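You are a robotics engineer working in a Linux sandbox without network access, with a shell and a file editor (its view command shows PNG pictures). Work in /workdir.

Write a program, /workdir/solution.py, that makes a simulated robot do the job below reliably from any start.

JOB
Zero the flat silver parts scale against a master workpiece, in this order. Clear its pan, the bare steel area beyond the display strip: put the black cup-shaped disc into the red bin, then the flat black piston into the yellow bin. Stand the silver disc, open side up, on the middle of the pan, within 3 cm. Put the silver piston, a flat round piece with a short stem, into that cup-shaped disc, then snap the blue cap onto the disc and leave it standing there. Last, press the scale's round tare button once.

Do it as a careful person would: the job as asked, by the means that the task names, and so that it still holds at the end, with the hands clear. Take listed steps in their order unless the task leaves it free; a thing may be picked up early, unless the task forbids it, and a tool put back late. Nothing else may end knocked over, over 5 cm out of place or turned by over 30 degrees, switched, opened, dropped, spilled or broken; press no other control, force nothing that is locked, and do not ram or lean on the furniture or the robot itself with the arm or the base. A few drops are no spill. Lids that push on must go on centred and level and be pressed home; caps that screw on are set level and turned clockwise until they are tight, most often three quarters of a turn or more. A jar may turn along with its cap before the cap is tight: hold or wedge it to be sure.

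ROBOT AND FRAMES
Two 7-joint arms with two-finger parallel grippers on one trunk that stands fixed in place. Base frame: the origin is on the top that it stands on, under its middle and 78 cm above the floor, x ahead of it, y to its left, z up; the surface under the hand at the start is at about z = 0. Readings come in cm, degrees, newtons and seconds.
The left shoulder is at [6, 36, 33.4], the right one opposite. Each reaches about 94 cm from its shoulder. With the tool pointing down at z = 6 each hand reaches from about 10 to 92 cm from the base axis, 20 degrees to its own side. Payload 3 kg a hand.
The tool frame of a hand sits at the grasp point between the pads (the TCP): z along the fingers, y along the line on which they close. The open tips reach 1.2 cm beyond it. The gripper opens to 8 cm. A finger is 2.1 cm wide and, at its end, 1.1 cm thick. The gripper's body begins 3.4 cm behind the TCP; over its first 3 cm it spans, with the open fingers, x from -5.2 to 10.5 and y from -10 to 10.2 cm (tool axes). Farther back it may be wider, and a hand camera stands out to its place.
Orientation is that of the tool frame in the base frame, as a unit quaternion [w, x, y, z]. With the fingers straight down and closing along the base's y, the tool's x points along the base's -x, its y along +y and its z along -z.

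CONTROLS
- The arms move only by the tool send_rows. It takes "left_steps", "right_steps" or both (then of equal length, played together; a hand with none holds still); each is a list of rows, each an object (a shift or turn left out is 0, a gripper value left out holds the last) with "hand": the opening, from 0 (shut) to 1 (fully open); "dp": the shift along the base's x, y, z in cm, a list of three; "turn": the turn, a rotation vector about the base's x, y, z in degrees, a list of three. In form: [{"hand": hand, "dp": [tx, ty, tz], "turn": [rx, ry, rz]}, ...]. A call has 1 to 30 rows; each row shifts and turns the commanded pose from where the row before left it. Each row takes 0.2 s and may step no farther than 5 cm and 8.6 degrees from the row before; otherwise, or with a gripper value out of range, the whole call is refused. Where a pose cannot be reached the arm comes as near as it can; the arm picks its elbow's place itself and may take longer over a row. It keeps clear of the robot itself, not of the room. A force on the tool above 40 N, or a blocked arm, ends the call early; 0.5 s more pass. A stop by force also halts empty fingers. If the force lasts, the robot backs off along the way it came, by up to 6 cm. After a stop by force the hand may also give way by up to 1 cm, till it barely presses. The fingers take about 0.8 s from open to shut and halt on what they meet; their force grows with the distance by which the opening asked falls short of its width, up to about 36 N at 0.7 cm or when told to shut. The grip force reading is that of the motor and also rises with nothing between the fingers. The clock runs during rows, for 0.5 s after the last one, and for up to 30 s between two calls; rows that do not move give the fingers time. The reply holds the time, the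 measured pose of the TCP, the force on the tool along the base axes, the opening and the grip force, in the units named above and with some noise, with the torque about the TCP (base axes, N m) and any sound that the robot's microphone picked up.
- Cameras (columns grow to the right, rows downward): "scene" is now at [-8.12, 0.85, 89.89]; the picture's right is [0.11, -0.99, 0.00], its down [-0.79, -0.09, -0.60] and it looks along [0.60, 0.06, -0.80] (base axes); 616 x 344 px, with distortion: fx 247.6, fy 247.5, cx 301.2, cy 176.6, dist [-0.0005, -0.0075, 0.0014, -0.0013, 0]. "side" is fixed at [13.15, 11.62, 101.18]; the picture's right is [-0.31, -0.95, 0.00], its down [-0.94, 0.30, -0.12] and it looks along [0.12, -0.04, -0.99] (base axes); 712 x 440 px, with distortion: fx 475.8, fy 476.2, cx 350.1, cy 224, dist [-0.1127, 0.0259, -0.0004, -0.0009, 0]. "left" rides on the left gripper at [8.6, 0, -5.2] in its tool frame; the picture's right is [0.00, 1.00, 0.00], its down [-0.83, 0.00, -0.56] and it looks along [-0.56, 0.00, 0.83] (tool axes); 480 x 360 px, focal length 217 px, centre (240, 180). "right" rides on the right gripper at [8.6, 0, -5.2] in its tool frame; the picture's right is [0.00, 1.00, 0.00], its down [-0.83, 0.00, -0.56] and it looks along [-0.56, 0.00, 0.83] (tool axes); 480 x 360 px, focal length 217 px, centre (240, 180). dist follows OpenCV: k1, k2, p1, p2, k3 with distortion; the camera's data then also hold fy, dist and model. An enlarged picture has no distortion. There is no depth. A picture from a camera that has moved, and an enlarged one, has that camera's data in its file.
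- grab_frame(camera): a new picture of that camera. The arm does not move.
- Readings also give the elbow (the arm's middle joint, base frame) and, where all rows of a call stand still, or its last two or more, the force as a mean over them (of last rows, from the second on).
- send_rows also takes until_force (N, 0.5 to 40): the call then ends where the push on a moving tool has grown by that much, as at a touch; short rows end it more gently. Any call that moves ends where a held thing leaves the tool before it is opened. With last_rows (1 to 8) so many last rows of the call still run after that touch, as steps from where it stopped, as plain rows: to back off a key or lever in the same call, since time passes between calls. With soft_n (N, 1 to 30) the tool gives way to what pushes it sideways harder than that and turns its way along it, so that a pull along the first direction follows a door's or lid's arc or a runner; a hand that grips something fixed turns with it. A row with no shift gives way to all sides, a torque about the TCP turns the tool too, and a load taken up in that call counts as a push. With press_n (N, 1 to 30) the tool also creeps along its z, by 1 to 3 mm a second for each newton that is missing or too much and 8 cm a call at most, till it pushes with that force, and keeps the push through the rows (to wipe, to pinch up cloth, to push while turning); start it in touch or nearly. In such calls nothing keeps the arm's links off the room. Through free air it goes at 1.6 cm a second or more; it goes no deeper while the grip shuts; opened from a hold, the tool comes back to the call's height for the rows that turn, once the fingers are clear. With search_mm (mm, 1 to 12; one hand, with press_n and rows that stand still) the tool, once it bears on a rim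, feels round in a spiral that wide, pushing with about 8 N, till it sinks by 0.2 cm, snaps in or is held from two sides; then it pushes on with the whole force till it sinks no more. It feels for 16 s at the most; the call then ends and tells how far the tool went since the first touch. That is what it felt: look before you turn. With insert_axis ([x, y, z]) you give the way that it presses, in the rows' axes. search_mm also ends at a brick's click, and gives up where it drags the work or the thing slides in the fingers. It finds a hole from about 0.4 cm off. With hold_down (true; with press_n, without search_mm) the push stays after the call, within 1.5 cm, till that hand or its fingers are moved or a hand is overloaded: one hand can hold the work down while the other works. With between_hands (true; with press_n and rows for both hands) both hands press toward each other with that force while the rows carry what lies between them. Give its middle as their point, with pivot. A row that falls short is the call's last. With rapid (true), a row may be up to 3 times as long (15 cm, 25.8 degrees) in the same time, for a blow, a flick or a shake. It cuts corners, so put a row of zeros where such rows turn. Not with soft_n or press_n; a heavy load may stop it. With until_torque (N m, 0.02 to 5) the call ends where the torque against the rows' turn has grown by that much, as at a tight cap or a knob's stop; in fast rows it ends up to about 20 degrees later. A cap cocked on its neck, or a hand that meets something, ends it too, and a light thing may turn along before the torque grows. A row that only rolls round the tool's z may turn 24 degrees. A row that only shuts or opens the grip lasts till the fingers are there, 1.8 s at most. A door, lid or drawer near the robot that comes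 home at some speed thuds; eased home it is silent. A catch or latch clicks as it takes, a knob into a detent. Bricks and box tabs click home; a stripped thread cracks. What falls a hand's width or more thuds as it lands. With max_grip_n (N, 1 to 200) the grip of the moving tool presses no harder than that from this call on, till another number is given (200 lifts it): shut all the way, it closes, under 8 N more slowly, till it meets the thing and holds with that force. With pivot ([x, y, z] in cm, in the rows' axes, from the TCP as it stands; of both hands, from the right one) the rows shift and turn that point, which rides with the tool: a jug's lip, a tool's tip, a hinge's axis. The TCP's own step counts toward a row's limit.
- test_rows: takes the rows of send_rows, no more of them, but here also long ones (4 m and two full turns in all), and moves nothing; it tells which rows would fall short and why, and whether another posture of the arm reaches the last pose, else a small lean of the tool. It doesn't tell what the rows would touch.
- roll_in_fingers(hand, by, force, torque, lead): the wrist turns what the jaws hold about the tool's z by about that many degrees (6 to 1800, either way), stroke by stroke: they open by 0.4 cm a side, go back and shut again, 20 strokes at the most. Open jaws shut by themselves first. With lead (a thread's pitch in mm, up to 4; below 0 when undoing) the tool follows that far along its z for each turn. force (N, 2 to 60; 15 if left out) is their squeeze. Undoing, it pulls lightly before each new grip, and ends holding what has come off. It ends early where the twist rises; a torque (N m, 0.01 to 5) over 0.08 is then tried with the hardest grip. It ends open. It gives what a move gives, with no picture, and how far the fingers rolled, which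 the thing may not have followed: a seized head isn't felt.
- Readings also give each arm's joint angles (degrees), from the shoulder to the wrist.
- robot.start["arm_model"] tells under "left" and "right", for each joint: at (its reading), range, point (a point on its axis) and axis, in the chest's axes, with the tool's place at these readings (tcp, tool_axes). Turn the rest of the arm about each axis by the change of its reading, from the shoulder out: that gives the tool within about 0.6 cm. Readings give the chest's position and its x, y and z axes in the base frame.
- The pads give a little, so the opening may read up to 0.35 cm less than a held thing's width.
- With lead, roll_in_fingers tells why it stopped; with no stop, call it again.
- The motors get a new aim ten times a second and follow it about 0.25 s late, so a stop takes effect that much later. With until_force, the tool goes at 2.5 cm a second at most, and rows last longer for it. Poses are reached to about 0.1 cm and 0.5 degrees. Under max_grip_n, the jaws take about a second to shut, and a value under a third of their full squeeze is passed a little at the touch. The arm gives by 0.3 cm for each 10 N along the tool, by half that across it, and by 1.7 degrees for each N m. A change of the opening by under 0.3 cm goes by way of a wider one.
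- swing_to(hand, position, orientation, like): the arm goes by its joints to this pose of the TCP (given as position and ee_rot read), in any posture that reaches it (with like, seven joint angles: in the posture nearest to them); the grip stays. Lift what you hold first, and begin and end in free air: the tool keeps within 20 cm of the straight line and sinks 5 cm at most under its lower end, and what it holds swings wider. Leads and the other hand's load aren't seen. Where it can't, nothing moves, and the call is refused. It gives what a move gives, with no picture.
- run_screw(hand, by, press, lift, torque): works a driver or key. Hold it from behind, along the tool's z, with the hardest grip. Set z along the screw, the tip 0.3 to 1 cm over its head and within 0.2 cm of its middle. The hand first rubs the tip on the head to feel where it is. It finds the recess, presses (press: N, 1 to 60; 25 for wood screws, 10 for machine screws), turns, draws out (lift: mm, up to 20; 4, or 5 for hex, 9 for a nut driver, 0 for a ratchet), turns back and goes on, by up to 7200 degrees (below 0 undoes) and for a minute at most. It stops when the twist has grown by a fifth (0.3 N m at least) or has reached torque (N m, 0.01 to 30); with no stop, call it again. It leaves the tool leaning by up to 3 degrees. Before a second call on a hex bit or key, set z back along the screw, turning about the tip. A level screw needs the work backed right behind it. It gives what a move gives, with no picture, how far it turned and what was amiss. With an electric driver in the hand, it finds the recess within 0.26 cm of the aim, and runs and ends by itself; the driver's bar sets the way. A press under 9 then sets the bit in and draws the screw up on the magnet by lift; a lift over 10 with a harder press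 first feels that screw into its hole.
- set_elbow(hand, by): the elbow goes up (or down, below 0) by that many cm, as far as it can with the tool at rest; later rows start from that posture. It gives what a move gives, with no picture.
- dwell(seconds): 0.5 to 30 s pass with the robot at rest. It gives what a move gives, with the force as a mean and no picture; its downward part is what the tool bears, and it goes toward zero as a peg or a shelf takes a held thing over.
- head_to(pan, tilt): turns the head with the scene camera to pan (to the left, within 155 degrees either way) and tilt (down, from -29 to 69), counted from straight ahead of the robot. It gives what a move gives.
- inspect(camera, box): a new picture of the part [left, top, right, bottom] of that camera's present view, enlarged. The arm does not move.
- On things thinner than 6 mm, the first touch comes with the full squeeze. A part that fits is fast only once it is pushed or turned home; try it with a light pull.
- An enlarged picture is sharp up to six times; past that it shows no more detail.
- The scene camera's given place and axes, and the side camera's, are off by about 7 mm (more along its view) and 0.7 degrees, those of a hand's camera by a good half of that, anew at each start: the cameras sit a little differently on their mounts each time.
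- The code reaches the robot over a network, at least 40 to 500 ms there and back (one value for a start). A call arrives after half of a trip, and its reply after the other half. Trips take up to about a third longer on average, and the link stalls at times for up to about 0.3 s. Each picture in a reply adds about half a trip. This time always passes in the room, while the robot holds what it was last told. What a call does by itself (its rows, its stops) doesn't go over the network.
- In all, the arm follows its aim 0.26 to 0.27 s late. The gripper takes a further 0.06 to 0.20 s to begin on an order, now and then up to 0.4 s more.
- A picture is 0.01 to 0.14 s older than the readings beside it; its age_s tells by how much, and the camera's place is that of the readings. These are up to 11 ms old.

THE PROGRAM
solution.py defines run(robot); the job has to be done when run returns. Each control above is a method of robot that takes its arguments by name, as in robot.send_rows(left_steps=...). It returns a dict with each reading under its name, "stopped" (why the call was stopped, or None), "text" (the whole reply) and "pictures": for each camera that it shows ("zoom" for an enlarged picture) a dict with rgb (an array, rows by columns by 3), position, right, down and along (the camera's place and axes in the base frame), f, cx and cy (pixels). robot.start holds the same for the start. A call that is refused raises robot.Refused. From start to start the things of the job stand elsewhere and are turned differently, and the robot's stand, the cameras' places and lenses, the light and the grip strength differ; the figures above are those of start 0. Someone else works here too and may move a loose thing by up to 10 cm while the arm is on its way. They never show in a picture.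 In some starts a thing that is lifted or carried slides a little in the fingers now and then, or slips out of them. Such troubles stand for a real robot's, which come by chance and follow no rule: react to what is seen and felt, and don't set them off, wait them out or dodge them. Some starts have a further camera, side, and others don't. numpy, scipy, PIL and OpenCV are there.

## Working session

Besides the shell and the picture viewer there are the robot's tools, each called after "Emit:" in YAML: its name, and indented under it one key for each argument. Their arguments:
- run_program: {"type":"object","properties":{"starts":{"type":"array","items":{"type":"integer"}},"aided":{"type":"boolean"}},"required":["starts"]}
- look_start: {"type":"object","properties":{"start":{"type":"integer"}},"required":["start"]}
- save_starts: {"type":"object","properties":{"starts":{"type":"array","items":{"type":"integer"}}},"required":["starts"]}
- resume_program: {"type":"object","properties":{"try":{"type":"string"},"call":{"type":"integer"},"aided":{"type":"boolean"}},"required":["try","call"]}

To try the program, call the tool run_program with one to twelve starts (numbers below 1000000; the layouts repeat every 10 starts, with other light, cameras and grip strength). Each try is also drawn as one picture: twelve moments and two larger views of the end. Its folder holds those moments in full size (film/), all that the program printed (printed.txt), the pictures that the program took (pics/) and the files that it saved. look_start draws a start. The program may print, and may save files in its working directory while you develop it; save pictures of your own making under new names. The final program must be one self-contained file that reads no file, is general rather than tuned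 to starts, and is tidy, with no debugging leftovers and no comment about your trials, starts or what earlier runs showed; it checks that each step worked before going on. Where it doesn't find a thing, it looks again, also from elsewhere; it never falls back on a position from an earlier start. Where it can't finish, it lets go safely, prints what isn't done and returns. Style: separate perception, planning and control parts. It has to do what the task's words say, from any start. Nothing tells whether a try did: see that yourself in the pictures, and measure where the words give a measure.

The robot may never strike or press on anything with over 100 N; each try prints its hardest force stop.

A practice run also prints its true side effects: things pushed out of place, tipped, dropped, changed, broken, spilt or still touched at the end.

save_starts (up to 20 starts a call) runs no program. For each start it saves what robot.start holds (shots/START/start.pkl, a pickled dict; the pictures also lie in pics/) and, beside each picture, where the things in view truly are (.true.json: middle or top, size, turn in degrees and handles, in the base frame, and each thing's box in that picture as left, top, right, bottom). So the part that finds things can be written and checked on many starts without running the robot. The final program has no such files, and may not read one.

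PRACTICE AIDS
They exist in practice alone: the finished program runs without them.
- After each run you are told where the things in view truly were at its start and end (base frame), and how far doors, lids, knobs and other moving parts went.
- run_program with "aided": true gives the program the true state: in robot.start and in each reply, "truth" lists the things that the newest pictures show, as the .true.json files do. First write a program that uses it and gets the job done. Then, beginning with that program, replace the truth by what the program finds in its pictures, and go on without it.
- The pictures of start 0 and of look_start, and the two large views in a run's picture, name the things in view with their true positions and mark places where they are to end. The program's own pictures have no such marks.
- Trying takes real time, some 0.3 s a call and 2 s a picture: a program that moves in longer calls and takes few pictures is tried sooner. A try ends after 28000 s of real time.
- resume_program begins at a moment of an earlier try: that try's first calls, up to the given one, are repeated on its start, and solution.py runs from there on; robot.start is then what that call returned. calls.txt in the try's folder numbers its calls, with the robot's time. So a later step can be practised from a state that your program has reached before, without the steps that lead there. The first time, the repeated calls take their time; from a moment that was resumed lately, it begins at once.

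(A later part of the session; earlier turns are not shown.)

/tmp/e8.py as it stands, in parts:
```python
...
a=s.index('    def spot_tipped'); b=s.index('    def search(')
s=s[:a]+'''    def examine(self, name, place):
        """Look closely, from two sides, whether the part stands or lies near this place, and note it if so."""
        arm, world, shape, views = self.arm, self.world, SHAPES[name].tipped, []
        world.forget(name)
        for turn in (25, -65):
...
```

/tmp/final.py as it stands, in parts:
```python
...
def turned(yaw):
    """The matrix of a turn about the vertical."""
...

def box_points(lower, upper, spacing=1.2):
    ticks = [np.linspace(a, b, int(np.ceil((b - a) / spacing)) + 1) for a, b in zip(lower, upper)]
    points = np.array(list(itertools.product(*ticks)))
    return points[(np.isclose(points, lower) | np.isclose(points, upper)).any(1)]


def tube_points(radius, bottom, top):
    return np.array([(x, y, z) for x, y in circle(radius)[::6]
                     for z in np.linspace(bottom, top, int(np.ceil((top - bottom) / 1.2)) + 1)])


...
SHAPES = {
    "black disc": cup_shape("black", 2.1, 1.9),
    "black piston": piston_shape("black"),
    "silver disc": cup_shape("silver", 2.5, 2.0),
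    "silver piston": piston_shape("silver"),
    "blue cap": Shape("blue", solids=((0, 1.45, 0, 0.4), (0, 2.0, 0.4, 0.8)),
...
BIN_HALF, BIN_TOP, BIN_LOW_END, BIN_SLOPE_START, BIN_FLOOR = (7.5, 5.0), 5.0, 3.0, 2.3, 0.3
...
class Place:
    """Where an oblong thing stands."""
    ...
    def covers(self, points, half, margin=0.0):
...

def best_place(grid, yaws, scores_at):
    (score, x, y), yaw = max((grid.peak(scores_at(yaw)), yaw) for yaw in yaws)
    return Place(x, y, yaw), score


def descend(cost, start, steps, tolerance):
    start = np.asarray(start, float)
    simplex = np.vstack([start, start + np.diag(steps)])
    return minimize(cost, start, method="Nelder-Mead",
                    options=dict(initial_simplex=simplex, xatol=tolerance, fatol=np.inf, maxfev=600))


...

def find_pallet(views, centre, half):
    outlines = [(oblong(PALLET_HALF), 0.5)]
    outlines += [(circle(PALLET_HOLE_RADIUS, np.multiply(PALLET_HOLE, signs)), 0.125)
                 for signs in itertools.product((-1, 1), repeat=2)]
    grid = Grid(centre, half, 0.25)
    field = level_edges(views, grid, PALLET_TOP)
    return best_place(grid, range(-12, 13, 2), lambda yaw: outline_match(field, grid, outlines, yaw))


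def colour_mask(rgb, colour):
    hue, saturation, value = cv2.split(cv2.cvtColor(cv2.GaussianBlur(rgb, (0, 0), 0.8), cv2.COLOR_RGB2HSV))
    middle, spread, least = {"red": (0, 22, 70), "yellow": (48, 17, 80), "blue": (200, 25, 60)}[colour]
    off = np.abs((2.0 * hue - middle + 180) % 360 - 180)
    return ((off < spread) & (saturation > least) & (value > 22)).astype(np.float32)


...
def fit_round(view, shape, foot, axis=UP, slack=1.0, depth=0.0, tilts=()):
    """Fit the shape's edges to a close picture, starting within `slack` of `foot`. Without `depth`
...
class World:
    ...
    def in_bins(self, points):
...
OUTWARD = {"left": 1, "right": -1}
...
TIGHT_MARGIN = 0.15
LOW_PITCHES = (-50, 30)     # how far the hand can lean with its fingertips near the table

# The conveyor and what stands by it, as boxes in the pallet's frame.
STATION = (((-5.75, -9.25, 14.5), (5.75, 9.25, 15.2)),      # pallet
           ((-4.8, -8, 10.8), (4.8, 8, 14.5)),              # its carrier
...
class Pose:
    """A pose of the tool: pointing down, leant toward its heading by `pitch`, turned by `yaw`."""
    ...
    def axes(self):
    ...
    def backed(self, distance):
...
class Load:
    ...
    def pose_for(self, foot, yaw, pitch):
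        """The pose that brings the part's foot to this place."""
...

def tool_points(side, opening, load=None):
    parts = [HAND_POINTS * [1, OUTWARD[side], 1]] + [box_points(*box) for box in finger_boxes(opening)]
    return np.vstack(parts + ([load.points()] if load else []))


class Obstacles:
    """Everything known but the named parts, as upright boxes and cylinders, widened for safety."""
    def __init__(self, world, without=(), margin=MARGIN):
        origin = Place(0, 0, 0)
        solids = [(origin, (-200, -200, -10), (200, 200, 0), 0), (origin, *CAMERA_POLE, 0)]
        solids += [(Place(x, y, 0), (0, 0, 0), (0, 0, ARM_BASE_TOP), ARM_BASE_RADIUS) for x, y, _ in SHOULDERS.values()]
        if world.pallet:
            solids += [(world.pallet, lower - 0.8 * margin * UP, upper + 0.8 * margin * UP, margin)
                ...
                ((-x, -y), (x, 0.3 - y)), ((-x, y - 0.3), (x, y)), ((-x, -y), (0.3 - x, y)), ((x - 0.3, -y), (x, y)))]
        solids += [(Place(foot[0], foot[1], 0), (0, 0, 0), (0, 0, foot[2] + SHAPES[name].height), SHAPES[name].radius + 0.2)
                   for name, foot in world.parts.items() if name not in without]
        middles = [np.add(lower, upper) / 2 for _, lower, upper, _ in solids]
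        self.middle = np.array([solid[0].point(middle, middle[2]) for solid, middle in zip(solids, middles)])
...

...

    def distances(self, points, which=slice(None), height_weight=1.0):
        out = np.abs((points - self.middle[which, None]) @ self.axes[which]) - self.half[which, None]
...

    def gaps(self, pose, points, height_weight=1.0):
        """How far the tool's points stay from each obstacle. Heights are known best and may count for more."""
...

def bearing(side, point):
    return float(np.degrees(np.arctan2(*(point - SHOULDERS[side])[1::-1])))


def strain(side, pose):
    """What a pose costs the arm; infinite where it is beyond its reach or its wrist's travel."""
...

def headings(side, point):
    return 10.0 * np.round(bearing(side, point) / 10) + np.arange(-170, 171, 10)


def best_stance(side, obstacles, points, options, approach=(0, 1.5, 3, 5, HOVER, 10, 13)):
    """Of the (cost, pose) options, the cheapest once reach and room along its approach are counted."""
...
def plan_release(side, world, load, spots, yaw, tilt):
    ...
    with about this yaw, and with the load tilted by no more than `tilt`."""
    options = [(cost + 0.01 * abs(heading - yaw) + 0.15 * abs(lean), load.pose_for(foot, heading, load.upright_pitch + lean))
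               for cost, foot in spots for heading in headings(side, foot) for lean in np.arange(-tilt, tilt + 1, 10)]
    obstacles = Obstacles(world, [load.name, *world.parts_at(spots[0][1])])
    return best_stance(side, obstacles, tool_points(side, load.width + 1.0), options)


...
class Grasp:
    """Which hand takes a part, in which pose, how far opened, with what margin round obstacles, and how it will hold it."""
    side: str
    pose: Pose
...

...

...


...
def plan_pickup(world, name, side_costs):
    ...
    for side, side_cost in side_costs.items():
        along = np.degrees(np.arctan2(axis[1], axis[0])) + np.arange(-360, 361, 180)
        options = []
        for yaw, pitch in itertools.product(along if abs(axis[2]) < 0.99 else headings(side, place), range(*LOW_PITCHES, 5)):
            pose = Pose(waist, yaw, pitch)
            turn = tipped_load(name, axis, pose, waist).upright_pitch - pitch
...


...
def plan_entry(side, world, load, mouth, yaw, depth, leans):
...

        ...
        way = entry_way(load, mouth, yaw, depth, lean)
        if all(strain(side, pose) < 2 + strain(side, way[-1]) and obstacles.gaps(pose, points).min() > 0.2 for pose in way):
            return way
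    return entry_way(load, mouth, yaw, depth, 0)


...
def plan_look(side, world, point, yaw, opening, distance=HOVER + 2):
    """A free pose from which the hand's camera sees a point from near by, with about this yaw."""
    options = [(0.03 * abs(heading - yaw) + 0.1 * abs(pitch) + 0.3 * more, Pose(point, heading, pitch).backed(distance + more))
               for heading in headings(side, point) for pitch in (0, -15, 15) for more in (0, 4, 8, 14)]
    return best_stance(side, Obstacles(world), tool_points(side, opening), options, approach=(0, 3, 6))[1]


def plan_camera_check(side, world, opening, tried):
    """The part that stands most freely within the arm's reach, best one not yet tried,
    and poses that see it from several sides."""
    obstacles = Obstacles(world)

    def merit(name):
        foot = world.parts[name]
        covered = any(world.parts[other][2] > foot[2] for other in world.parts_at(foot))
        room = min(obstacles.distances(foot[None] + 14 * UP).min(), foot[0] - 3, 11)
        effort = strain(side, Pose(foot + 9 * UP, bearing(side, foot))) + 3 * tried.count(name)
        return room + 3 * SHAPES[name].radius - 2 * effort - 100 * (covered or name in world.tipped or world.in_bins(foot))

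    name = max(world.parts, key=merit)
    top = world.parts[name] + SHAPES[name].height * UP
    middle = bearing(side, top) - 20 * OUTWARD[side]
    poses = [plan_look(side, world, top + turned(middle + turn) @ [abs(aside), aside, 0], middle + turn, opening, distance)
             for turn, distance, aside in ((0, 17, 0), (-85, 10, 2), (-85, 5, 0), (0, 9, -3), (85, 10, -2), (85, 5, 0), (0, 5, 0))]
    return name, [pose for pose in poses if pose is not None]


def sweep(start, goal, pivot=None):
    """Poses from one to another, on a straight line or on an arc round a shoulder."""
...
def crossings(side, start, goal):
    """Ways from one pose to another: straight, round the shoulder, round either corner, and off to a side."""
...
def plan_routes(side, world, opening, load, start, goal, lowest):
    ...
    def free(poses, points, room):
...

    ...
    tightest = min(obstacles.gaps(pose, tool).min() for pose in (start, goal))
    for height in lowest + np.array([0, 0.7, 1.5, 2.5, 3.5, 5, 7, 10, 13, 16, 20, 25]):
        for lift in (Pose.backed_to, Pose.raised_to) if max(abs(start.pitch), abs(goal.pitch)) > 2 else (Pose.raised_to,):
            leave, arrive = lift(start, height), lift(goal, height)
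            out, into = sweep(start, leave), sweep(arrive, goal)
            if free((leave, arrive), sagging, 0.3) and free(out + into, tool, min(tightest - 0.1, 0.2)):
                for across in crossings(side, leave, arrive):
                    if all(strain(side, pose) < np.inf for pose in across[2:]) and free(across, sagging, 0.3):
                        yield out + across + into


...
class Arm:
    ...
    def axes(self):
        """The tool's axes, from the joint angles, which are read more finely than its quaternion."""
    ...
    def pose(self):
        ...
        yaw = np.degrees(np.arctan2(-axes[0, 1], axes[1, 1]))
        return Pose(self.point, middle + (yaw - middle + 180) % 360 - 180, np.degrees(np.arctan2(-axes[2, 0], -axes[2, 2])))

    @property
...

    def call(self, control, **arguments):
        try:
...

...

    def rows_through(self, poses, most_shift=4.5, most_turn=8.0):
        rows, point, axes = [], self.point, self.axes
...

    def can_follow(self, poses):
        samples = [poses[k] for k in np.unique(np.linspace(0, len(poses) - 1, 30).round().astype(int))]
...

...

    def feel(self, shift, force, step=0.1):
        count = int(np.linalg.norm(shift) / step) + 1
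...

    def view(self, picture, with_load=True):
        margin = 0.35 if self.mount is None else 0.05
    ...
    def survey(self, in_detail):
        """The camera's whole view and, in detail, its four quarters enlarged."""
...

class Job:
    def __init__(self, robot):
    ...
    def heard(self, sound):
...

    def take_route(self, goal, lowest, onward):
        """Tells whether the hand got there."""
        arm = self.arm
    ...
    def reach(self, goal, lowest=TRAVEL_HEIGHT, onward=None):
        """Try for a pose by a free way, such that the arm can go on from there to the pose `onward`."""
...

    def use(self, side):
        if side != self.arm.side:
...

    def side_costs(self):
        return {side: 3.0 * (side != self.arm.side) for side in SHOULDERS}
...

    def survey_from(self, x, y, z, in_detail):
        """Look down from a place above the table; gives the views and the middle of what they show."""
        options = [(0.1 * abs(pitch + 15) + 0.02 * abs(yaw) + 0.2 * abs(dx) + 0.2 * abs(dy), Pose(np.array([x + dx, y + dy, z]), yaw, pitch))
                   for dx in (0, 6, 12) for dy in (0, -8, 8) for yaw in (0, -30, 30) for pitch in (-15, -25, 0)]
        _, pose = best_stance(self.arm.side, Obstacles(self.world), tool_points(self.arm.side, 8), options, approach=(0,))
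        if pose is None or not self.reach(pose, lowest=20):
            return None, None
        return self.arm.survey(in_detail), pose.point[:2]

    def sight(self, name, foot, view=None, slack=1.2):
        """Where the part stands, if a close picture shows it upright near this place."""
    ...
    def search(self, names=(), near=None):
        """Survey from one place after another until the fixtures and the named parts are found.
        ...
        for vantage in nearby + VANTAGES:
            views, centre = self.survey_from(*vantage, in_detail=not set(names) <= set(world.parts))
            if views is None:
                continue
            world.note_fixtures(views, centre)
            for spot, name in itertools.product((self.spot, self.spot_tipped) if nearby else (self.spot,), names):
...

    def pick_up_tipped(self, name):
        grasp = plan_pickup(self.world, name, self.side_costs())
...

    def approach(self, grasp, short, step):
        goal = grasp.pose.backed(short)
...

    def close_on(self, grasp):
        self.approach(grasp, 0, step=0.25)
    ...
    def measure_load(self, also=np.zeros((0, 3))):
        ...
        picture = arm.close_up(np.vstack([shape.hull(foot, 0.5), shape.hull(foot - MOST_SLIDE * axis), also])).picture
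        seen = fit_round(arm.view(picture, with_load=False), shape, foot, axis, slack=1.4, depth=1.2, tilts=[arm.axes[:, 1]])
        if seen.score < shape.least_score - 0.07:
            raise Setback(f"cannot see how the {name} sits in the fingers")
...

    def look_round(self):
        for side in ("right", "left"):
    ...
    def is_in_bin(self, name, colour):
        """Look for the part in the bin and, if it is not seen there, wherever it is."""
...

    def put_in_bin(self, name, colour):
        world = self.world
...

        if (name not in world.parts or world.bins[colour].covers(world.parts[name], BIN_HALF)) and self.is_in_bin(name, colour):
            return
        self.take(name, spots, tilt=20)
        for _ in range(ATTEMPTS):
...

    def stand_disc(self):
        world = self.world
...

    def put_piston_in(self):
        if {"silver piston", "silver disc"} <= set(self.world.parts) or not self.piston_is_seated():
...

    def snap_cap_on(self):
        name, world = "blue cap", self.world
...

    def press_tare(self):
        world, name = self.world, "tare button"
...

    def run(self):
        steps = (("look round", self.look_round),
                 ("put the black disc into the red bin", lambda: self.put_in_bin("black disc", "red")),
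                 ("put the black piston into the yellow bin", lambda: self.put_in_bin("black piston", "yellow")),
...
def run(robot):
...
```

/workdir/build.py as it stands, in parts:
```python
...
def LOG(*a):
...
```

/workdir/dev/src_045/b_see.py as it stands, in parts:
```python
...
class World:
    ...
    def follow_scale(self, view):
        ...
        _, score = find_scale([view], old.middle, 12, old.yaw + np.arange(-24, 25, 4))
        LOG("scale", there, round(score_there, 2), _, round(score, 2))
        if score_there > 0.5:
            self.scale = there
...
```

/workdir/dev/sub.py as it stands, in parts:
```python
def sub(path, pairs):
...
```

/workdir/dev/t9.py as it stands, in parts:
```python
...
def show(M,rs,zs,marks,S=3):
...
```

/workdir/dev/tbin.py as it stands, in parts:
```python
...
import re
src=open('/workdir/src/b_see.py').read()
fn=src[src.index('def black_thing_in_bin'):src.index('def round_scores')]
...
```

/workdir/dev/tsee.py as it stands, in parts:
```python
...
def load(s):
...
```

```bash
cd /workdir; cat > /tmp/e.py <<'EOF'
exec(open('/workdir/dev/sub.py').read())
sub('/workdir/src/c_plan.py', [
("""        solids += [(Place(foot[0], foot[1], 0), (0, 0, 0), (0, 0, foot[2] + SHAPES[name].height), SHAPES[name].radius + 0.2)
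                   for name, foot in world.parts.items() if name not in without]
""", """        solids += [(Place(*foot[:2], 0), (0, 0, 0), (0, 0, foot[2] + SHAPES[name].height), SHAPES[name].radius + 0.2)
                   for name, foot in world.parts.items() if name not in without]
"""),
("""    options = [(cost + 0.01 * abs(heading - yaw) + 0.15 * abs(lean), load.pose_for(foot, heading, load.upright_pitch + lean))
""", """    options = [(cost + 0.01 * abs(heading - yaw) + 0.15 * abs(lean),
                load.pose_for(foot, heading, load.upright_pitch + lean))
"""),
('''    """Which hand takes a part, in which pose, how far opened, with what margin round obstacles, and how it will hold it."""
''', '''    """Which hand takes a part, in which pose, how far opened, with what margin, and how it will hold it."""
'''),
("""        along = np.degrees(np.arctan2(axis[1], axis[0])) + np.arange(-360, 361, 180)
        options = []
        for yaw, pitch in itertools.product(along if abs(axis[2]) < 0.99 else headings(side, place), range(*LOW_PITCHES, 5)):
""", """        along = np.degrees(np.arctan2(axis[1], axis[0])) + np.arange(-360, 361, 180)
        yaws, options = along if abs(axis[2]) < 0.99 else headings(side, place), []
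        for yaw, pitch in itertools.product(yaws, range(*LOW_PITCHES, 5)):
"""),
("""        if all(strain(side, pose) < 2 + strain(side, way[-1]) and obstacles.gaps(pose, points).min() > 0.2 for pose in way):
            return way
""", """        most_strain = strain(side, way[-1]) + 2
        if all(strain(side, pose) < most_strain and obstacles.gaps(pose, points).min() > 0.2 for pose in way):
            return way
"""),
("""    options = [(0.03 * abs(heading - yaw) + 0.1 * abs(pitch) + 0.3 * more, Pose(point, heading, pitch).backed(distance + more))
               for heading in headings(side, point) for pitch in (0, -15, 15) for more in (0, 4, 8, 14)]
    return best_stance(side, Obstacles(world), tool_points(side, opening), options, approach=(0, 3, 6))[1]
""", """    options = [(0.03 * abs(heading - yaw) + 0.1 * abs(pitch) + 0.3 * more,
                Pose(point, heading, pitch).backed(distance + more))
               for heading in headings(side, point) for pitch in (0, -15, 15) for more in (0, 4, 8, 14)]
    return best_stance(side, Obstacles(world), tool_points(side, opening), options, approach=(0, 3, 6))[1]


def plan_survey(side, world, vantage):
    \"\"\"A free pose near a vantage point from which the hand's camera looks down on the table, or None.\"\"\"
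    options = [(0.1 * abs(pitch + 15) + 0.02 * abs(yaw) + 0.2 * abs(dx) + 0.2 * abs(dy),
                Pose(np.add(vantage, (dx, dy, 0.0)), yaw, pitch))
               for dx, dy, yaw, pitch in itertools.product((0, 6, 12), (0, -8, 8), (0, -30, 30), (-15, -25, 0))]
    return best_stance(side, Obstacles(world), tool_points(side, 8), options, approach=(0,))[1]
"""),
("""        return room + 3 * SHAPES[name].radius - 2 * effort - 100 * (covered or name in world.tipped or world.in_bins(foot))
""", """        unfit = covered or name in world.tipped or world.in_bins(foot)
        return room + 3 * SHAPES[name].radius - 2 * effort - 100 * unfit
"""),
("""    middle = bearing(side, top) - 20 * OUTWARD[side]
    poses = [plan_look(side, world, top + turned(middle + turn) @ [abs(aside), aside, 0], middle + turn, opening, distance)
             for turn, distance, aside in ((0, 17, 0), (-85, 10, 2), (-85, 5, 0), (0, 9, -3), (85, 10, -2), (85, 5, 0), (0, 5, 0))]
    return name, [pose for pose in poses if pose is not None]
""", """    poses = []
    for turn, distance, aside in CAMERA_CHECK_LOOKS:
        yaw = bearing(side, top) - 20 * OUTWARD[side] + turn
        poses.append(plan_look(side, world, top + turned(yaw) @ [abs(aside), aside, 0], yaw, opening, distance))
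    return name, [pose for pose in poses if pose is not None]
"""),
("""LOW_PITCHES = (-50, 30)     # how far the hand can lean with its fingertips near the table
""", """LOW_PITCHES = (-50, 30)     # how far the hand can lean with its fingertips near the table
# How the hand looks at a part to measure its camera's mount: turn, distance, and how far it aims aside.
CAMERA_CHECK_LOOKS = ((0, 17, 0), (-85, 10, 2), (-85, 5, 0), (0, 9, -3), (85, 10, -2), (85, 5, 0), (0, 5, 0))
"""),
("""    for height in lowest + np.array([0, 0.7, 1.5, 2.5, 3.5, 5, 7, 10, 13, 16, 20, 25]):
        for lift in (Pose.backed_to, Pose.raised_to) if max(abs(start.pitch), abs(goal.pitch)) > 2 else (Pose.raised_to,):
            leave, arrive = lift(start, height), lift(goal, height)
            out, into = sweep(start, leave), sweep(arrive, goal)
            if free((leave, arrive), sagging, 0.3) and free(out + into, tool, min(tightest - 0.1, 0.2)):
                for across in crossings(side, leave, arrive):
                    if all(strain(side, pose) < np.inf for pose in across[2:]) and free(across, sagging, 0.3):
                        yield out + across + into
""", """    lifts = (Pose.backed_to, Pose.raised_to) if max(abs(start.pitch), abs(goal.pitch)) > 2 else (Pose.raised_to,)
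    for more, lift in itertools.product((0, 0.7, 1.5, 2.5, 3.5, 5, 7, 10, 13, 16, 20, 25), lifts):
        leave, arrive = lift(start, lowest + more), lift(goal, lowest + more)
        out, into = sweep(start, leave), sweep(arrive, goal)
        if free((leave, arrive), sagging, 0.3) and free(out + into, tool, min(tightest - 0.1, 0.2)):
            for across in crossings(side, leave, arrive):
                if all(strain(side, pose) < np.inf for pose in across[2:]) and free(across, sagging, 0.3):
                    yield out + across + into
"""),
])
sub('/workdir/src/d_ctrl.py', [
("""        return Pose(self.point, middle + (yaw - middle + 180) % 360 - 180, np.degrees(np.arctan2(-axes[2, 0], -axes[2, 2])))
""", """        pitch = np.degrees(np.arctan2(-axes[2, 0], -axes[2, 2]))
        return Pose(self.point, middle + (yaw - middle + 180) % 360 - 180, pitch)
"""),
('''    def survey_from(self, x, y, z, in_detail):
        """Look down from a place above the table; gives the views and the middle of what they show."""
        options = [(0.1 * abs(pitch + 15) + 0.02 * abs(yaw) + 0.2 * abs(dx) + 0.2 * abs(dy), Pose(np.array([x + dx, y + dy, z]), yaw, pitch))
                   for dx in (0, 6, 12) for dy in (0, -8, 8) for yaw in (0, -30, 30) for pitch in (-15, -25, 0)]
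        _, pose = best_stance(self.arm.side, Obstacles(self.world), tool_points(self.arm.side, 8), options, approach=(0,))
        if pose is None or not self.reach(pose, lowest=20):
            return None, None
        return self.arm.survey(in_detail), pose.point[:2]

''', ''),
("""            views, centre = self.survey_from(*vantage, in_detail=not set(names) <= set(world.parts))
            if views is None:
                continue
""", """            pose = plan_survey(self.arm.side, world, vantage)
            if pose is None or not self.reach(pose, lowest=20):
                continue
            views, centre = self.arm.survey(in_detail=not set(names) <= set(world.parts)), pose.point[:2]
"""),
("""        seen = fit_round(arm.view(picture, with_load=False), shape, foot, axis, slack=1.4, depth=1.2, tilts=[arm.axes[:, 1]])
""", """        view = arm.view(picture, with_load=False)
        seen = fit_round(view, shape, foot, axis, slack=1.4, depth=1.2, tilts=[arm.axes[:, 1]])
"""),
("""        if (name not in world.parts or world.bins[colour].covers(world.parts[name], BIN_HALF)) and self.is_in_bin(name, colour):
            return
""", """        may_be_in = name not in world.parts or world.bins[colour].covers(world.parts[name], BIN_HALF)
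        if may_be_in and self.is_in_bin(name, colour):
            return
"""),
])
sub('/workdir/src/b_see.py', [
("""        LOG("scale", there, round(score_there, 2), _, round(score, 2))
""", """        LOG("scale", there, round(score_there, 2), round(score, 2))
""")])
EOF
python /tmp/e.py; cat > dev/lint.py <<'EOF'
import ast,sys,re
src=open(sys.argv[1]).read(); T=ast.parse(src)
for n,l in enumerate(src.splitlines(),1):
    if len(l)>120: print('long',n,len(l))
    if l!=l.rstrip(): print('trail',n)
for f in ast.walk(T):
    if isinstance(f,ast.FunctionDef):
        st={x.id for x in ast.walk(f) if isinstance(x,ast.Name) and isinstance(x.ctx,ast.Store)}|{a.arg for a in f.args.args}
        ld={x.id for x in ast.walk(f) if isinstance(x,ast.Name) and isinstance(x.ctx,ast.Load)}
        u=st-ld-{'_','self'}
        if u: print('unused local',f.name,u)
words=re.findall(r'\w+',src)
for x in ast.walk(T):
    if isinstance(x,(ast.FunctionDef,ast.ClassDef)) and words.count(x.name)<2 and not x.name.startswith('__'): print('unused def',x.name)
    if isinstance(x,ast.Name) and isinstance(x.ctx,ast.Store) and x.id.isupper() and words.count(x.id)<2: print('unused const',x.id)
    if isinstance(x,ast.Attribute) and isinstance(x.ctx,ast.Store):
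        if not any(isinstance(y,ast.Attribute) and y.attr==x.attr and isinstance(y.ctx,ast.Load) for y in ast.walk(T)): print('unused attr',x.attr)
    if isinstance(x,ast.AnnAssign) and words.count(x.target.id)<2: print('unused field',x.target.id)
print('no docstring:',[f.name for f in ast.walk(T) if isinstance(f,(ast.FunctionDef,ast.ClassDef)) and not ast.get_docstring(f) and f.end_lineno-f.lineno>5])
if re.search(r'\n\n\n\n',src): print('blank lines')
EOF
python build.py final; cp solution.py /tmp/final.py; python build.py; python dev/lint.py /tmp/final.py
```

```text
no docstring: ['find_pallet', 'Job', '__init__', 'refine', 'misfits', '__init__', '__init__', 'merit', 'call', 'rows_through', 'can_follow', 'view', 'pick_up_tipped', 'put_in_bin', 'stand_disc', 'snap_cap_on', 'press_tare', 'run']
```

```bash
cd /workdir; cat > /tmp/e.py <<'EOF'
import re
def doc(path, items):
    s=open(path).read()
    for head,text in items:
        ms=list(re.finditer(r'^( *)'+re.escape(head)+r'.*:\n',s,flags=re.M)); assert len(ms)==1,(head,len(ms))
        m=ms[0]; s=s[:m.end()]+m.group(1)+'    """'+text+'"""\n'+('\n' if head.startswith('class') else '')+s[m.end():]
    open(path,'w').write(s)
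doc('/workdir/src/a_head.py',[
('def box_points(','Points on the faces of a box.'),
('def tube_points(','Points on the wall of an upright tube.'),
])
doc('/workdir/src/b_see.py',[
('def best_place(','The place with the best score of all the yaws, and that score.'),
('def descend(','Minimise a cost by the simplex method.'),
('def find_pallet(','The likeliest place of the pallet on the conveyor, and its score.'),
('def colour_mask(','One where the picture has the colour, else zero.'),
])
doc('/workdir/src/c_plan.py',[
('def tool_points(','Points on the hand, its fingers and its load, in the tool frame.'),
('def distances(','How far each point is from each obstacle; below zero inside it.'),
('def bearing(','The direction in which a point lies from a shoulder.'),
('def headings(','The yaws that are tried for the hand at a point.'),
])
doc('/workdir/src/d_ctrl.py',[
('def call(','Call one of the robot\'s controls, and keep its readings and what it heard.'),
('def rows_through(','Rows that lead from the present pose through poses.'),
('def can_follow(','Ask the robot whether the arm reaches all the poses.'),
('def feel(','Shift slowly until something pushes back; tells whether something did.'),
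('def view(','A picture of the hand\'s camera as a view, in which the hand and its load are hidden.'),
('class Job','The steps of the job. One arm works at a time; the other is parked.'),
('def use(','Go on with this arm.'),
('def side_costs(','What it costs to go on with each arm.'),
('def pick_up_tipped(','Take a tipped part across its waist.'),
('def approach(','Go in along the tool to `short` before the grasp, minding what the hand meets.'),
('def close_on(','Go in to the grasp, shut the fingers, and check that they hold something of the right width.'),
('def look_round(','Raise both hands, park the left one, and find everything.'),
('def put_in_bin(','Set a black part down in its bin, and look that it is there.'),
('def stand_disc(','Stand the silver disc on the middle of the pan, and look that it is there.'),
('def put_piston_in(','Put the silver piston into the disc, unless it has already fallen in, and check it.'),
('def snap_cap_on(','Lay the cap on the disc, press it till it is heard to snap, and look that it sits.'),
('def press_tare(','Press the tare button in one light stroke, never again once it has clicked, and read the display.'),
])
exec(open('/workdir/dev/sub.py').read())
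sub('/workdir/src/d_ctrl.py',[('''    def take_route(self, goal, lowest, onward):
        """Tells whether the hand got there."""''','''    def take_route(self, goal, lowest, onward):
        """Follow the first free route that the arm can reach all along; tells whether the hand got there."""'''),
('''    def run(self):
        steps''','''    def run(self):
        """Do the steps in their order, as far as they succeed, and tell what is left."""
        steps''')])
EOF
python /tmp/e.py; python build.py final; cp solution.py /tmp/final.py; python build.py; python dev/lint.py /tmp/final.py; python dev/tplan.py 0 3 6 8 | cut -c1-330
```

```text
no docstring: ['__init__', 'refine', 'misfits', '__init__', '__init__', 'merit']
0 6 black disc | r(31,7,3.8 y60 p5)>(40,31,4.3 y30 p5) top 11.2 | r(36,13,3.8 y60 p0)>(50,-14,2.3 y30 p0) top 9.2 | r(25,22,2.0 y60 p0)>(33,10,3.8 y60 p0) top 6.2 | r(48,10,2.1 y0 p5)>(33,10,6.4 y0 p5) top 9.8 | r(42,-2,1.6 y110 p0)>(33,10,5.8 y110 p0) top 9.2 | tare right (25,5,3.2 y60 p0)
3 3 black disc | r(25,3,3.7 y60 p0)>(26,27,2.2 y100 p0) top 9.1 | r(24,10,3.9 y70 p-5)>(41,-27,2.4 y20 p-5) top 9.3 | r(18,17,2.0 y90 p5)>(21,6,3.8 y90 p5) top 6.2 | r(37,4,2.0 y0 p0)>(21,6,6.3 y10 p0) top 9.7 | blue cap unknown | tare right (13,1,3.2 y180 p0)
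6 8 black disc | r(27,1,4.0 y0 p20)>(38,29,4.5 y40 p30) top 11.4 | r(35,6,3.8 y10 p0)>(42,-18,2.3 y10 p0) top 10.0 | r(20,18,2.0 y80 p0)>(32,6,3.8 y90 p0) top 6.2 | r(40,10,2.3 y-10 p20)>(32,6,6.6 y0 p20) top 10.0 | r(40,-6,1.6 y90 p0)>(32,6,5.8 y90 p0) top 9.2 | tare right (24,1,3.2 y60 p0)
8 8 silver disc | r(22,-13,3.9 y50 p-15)>(24,19,3.4 y100 p-15) top 10.3 | l(23,-4,3.8 y-70 p0)>(27,-36,2.3 y-50 p0) top 9.2 | l(15,6,2.0 y-110 p-5)>(23,-8,3.8 y-110 p-5) top 6.2 | l(40,1,2.3 y0 p20)>(23,-8,6.6 y0 p20) top 10.0 | l(32,-20,1.6 y-60 p0)>(23,-8,5.8 y-60 p0) top 9.2 | tare left (15,-13,3.2 y-80 p0)
```

```bash
cd /workdir; mkdir -p dev/src_046; cp src/*.py dev/src_046/; cp /tmp/final.py dev/final_046.py
```

```text
(no output)
```

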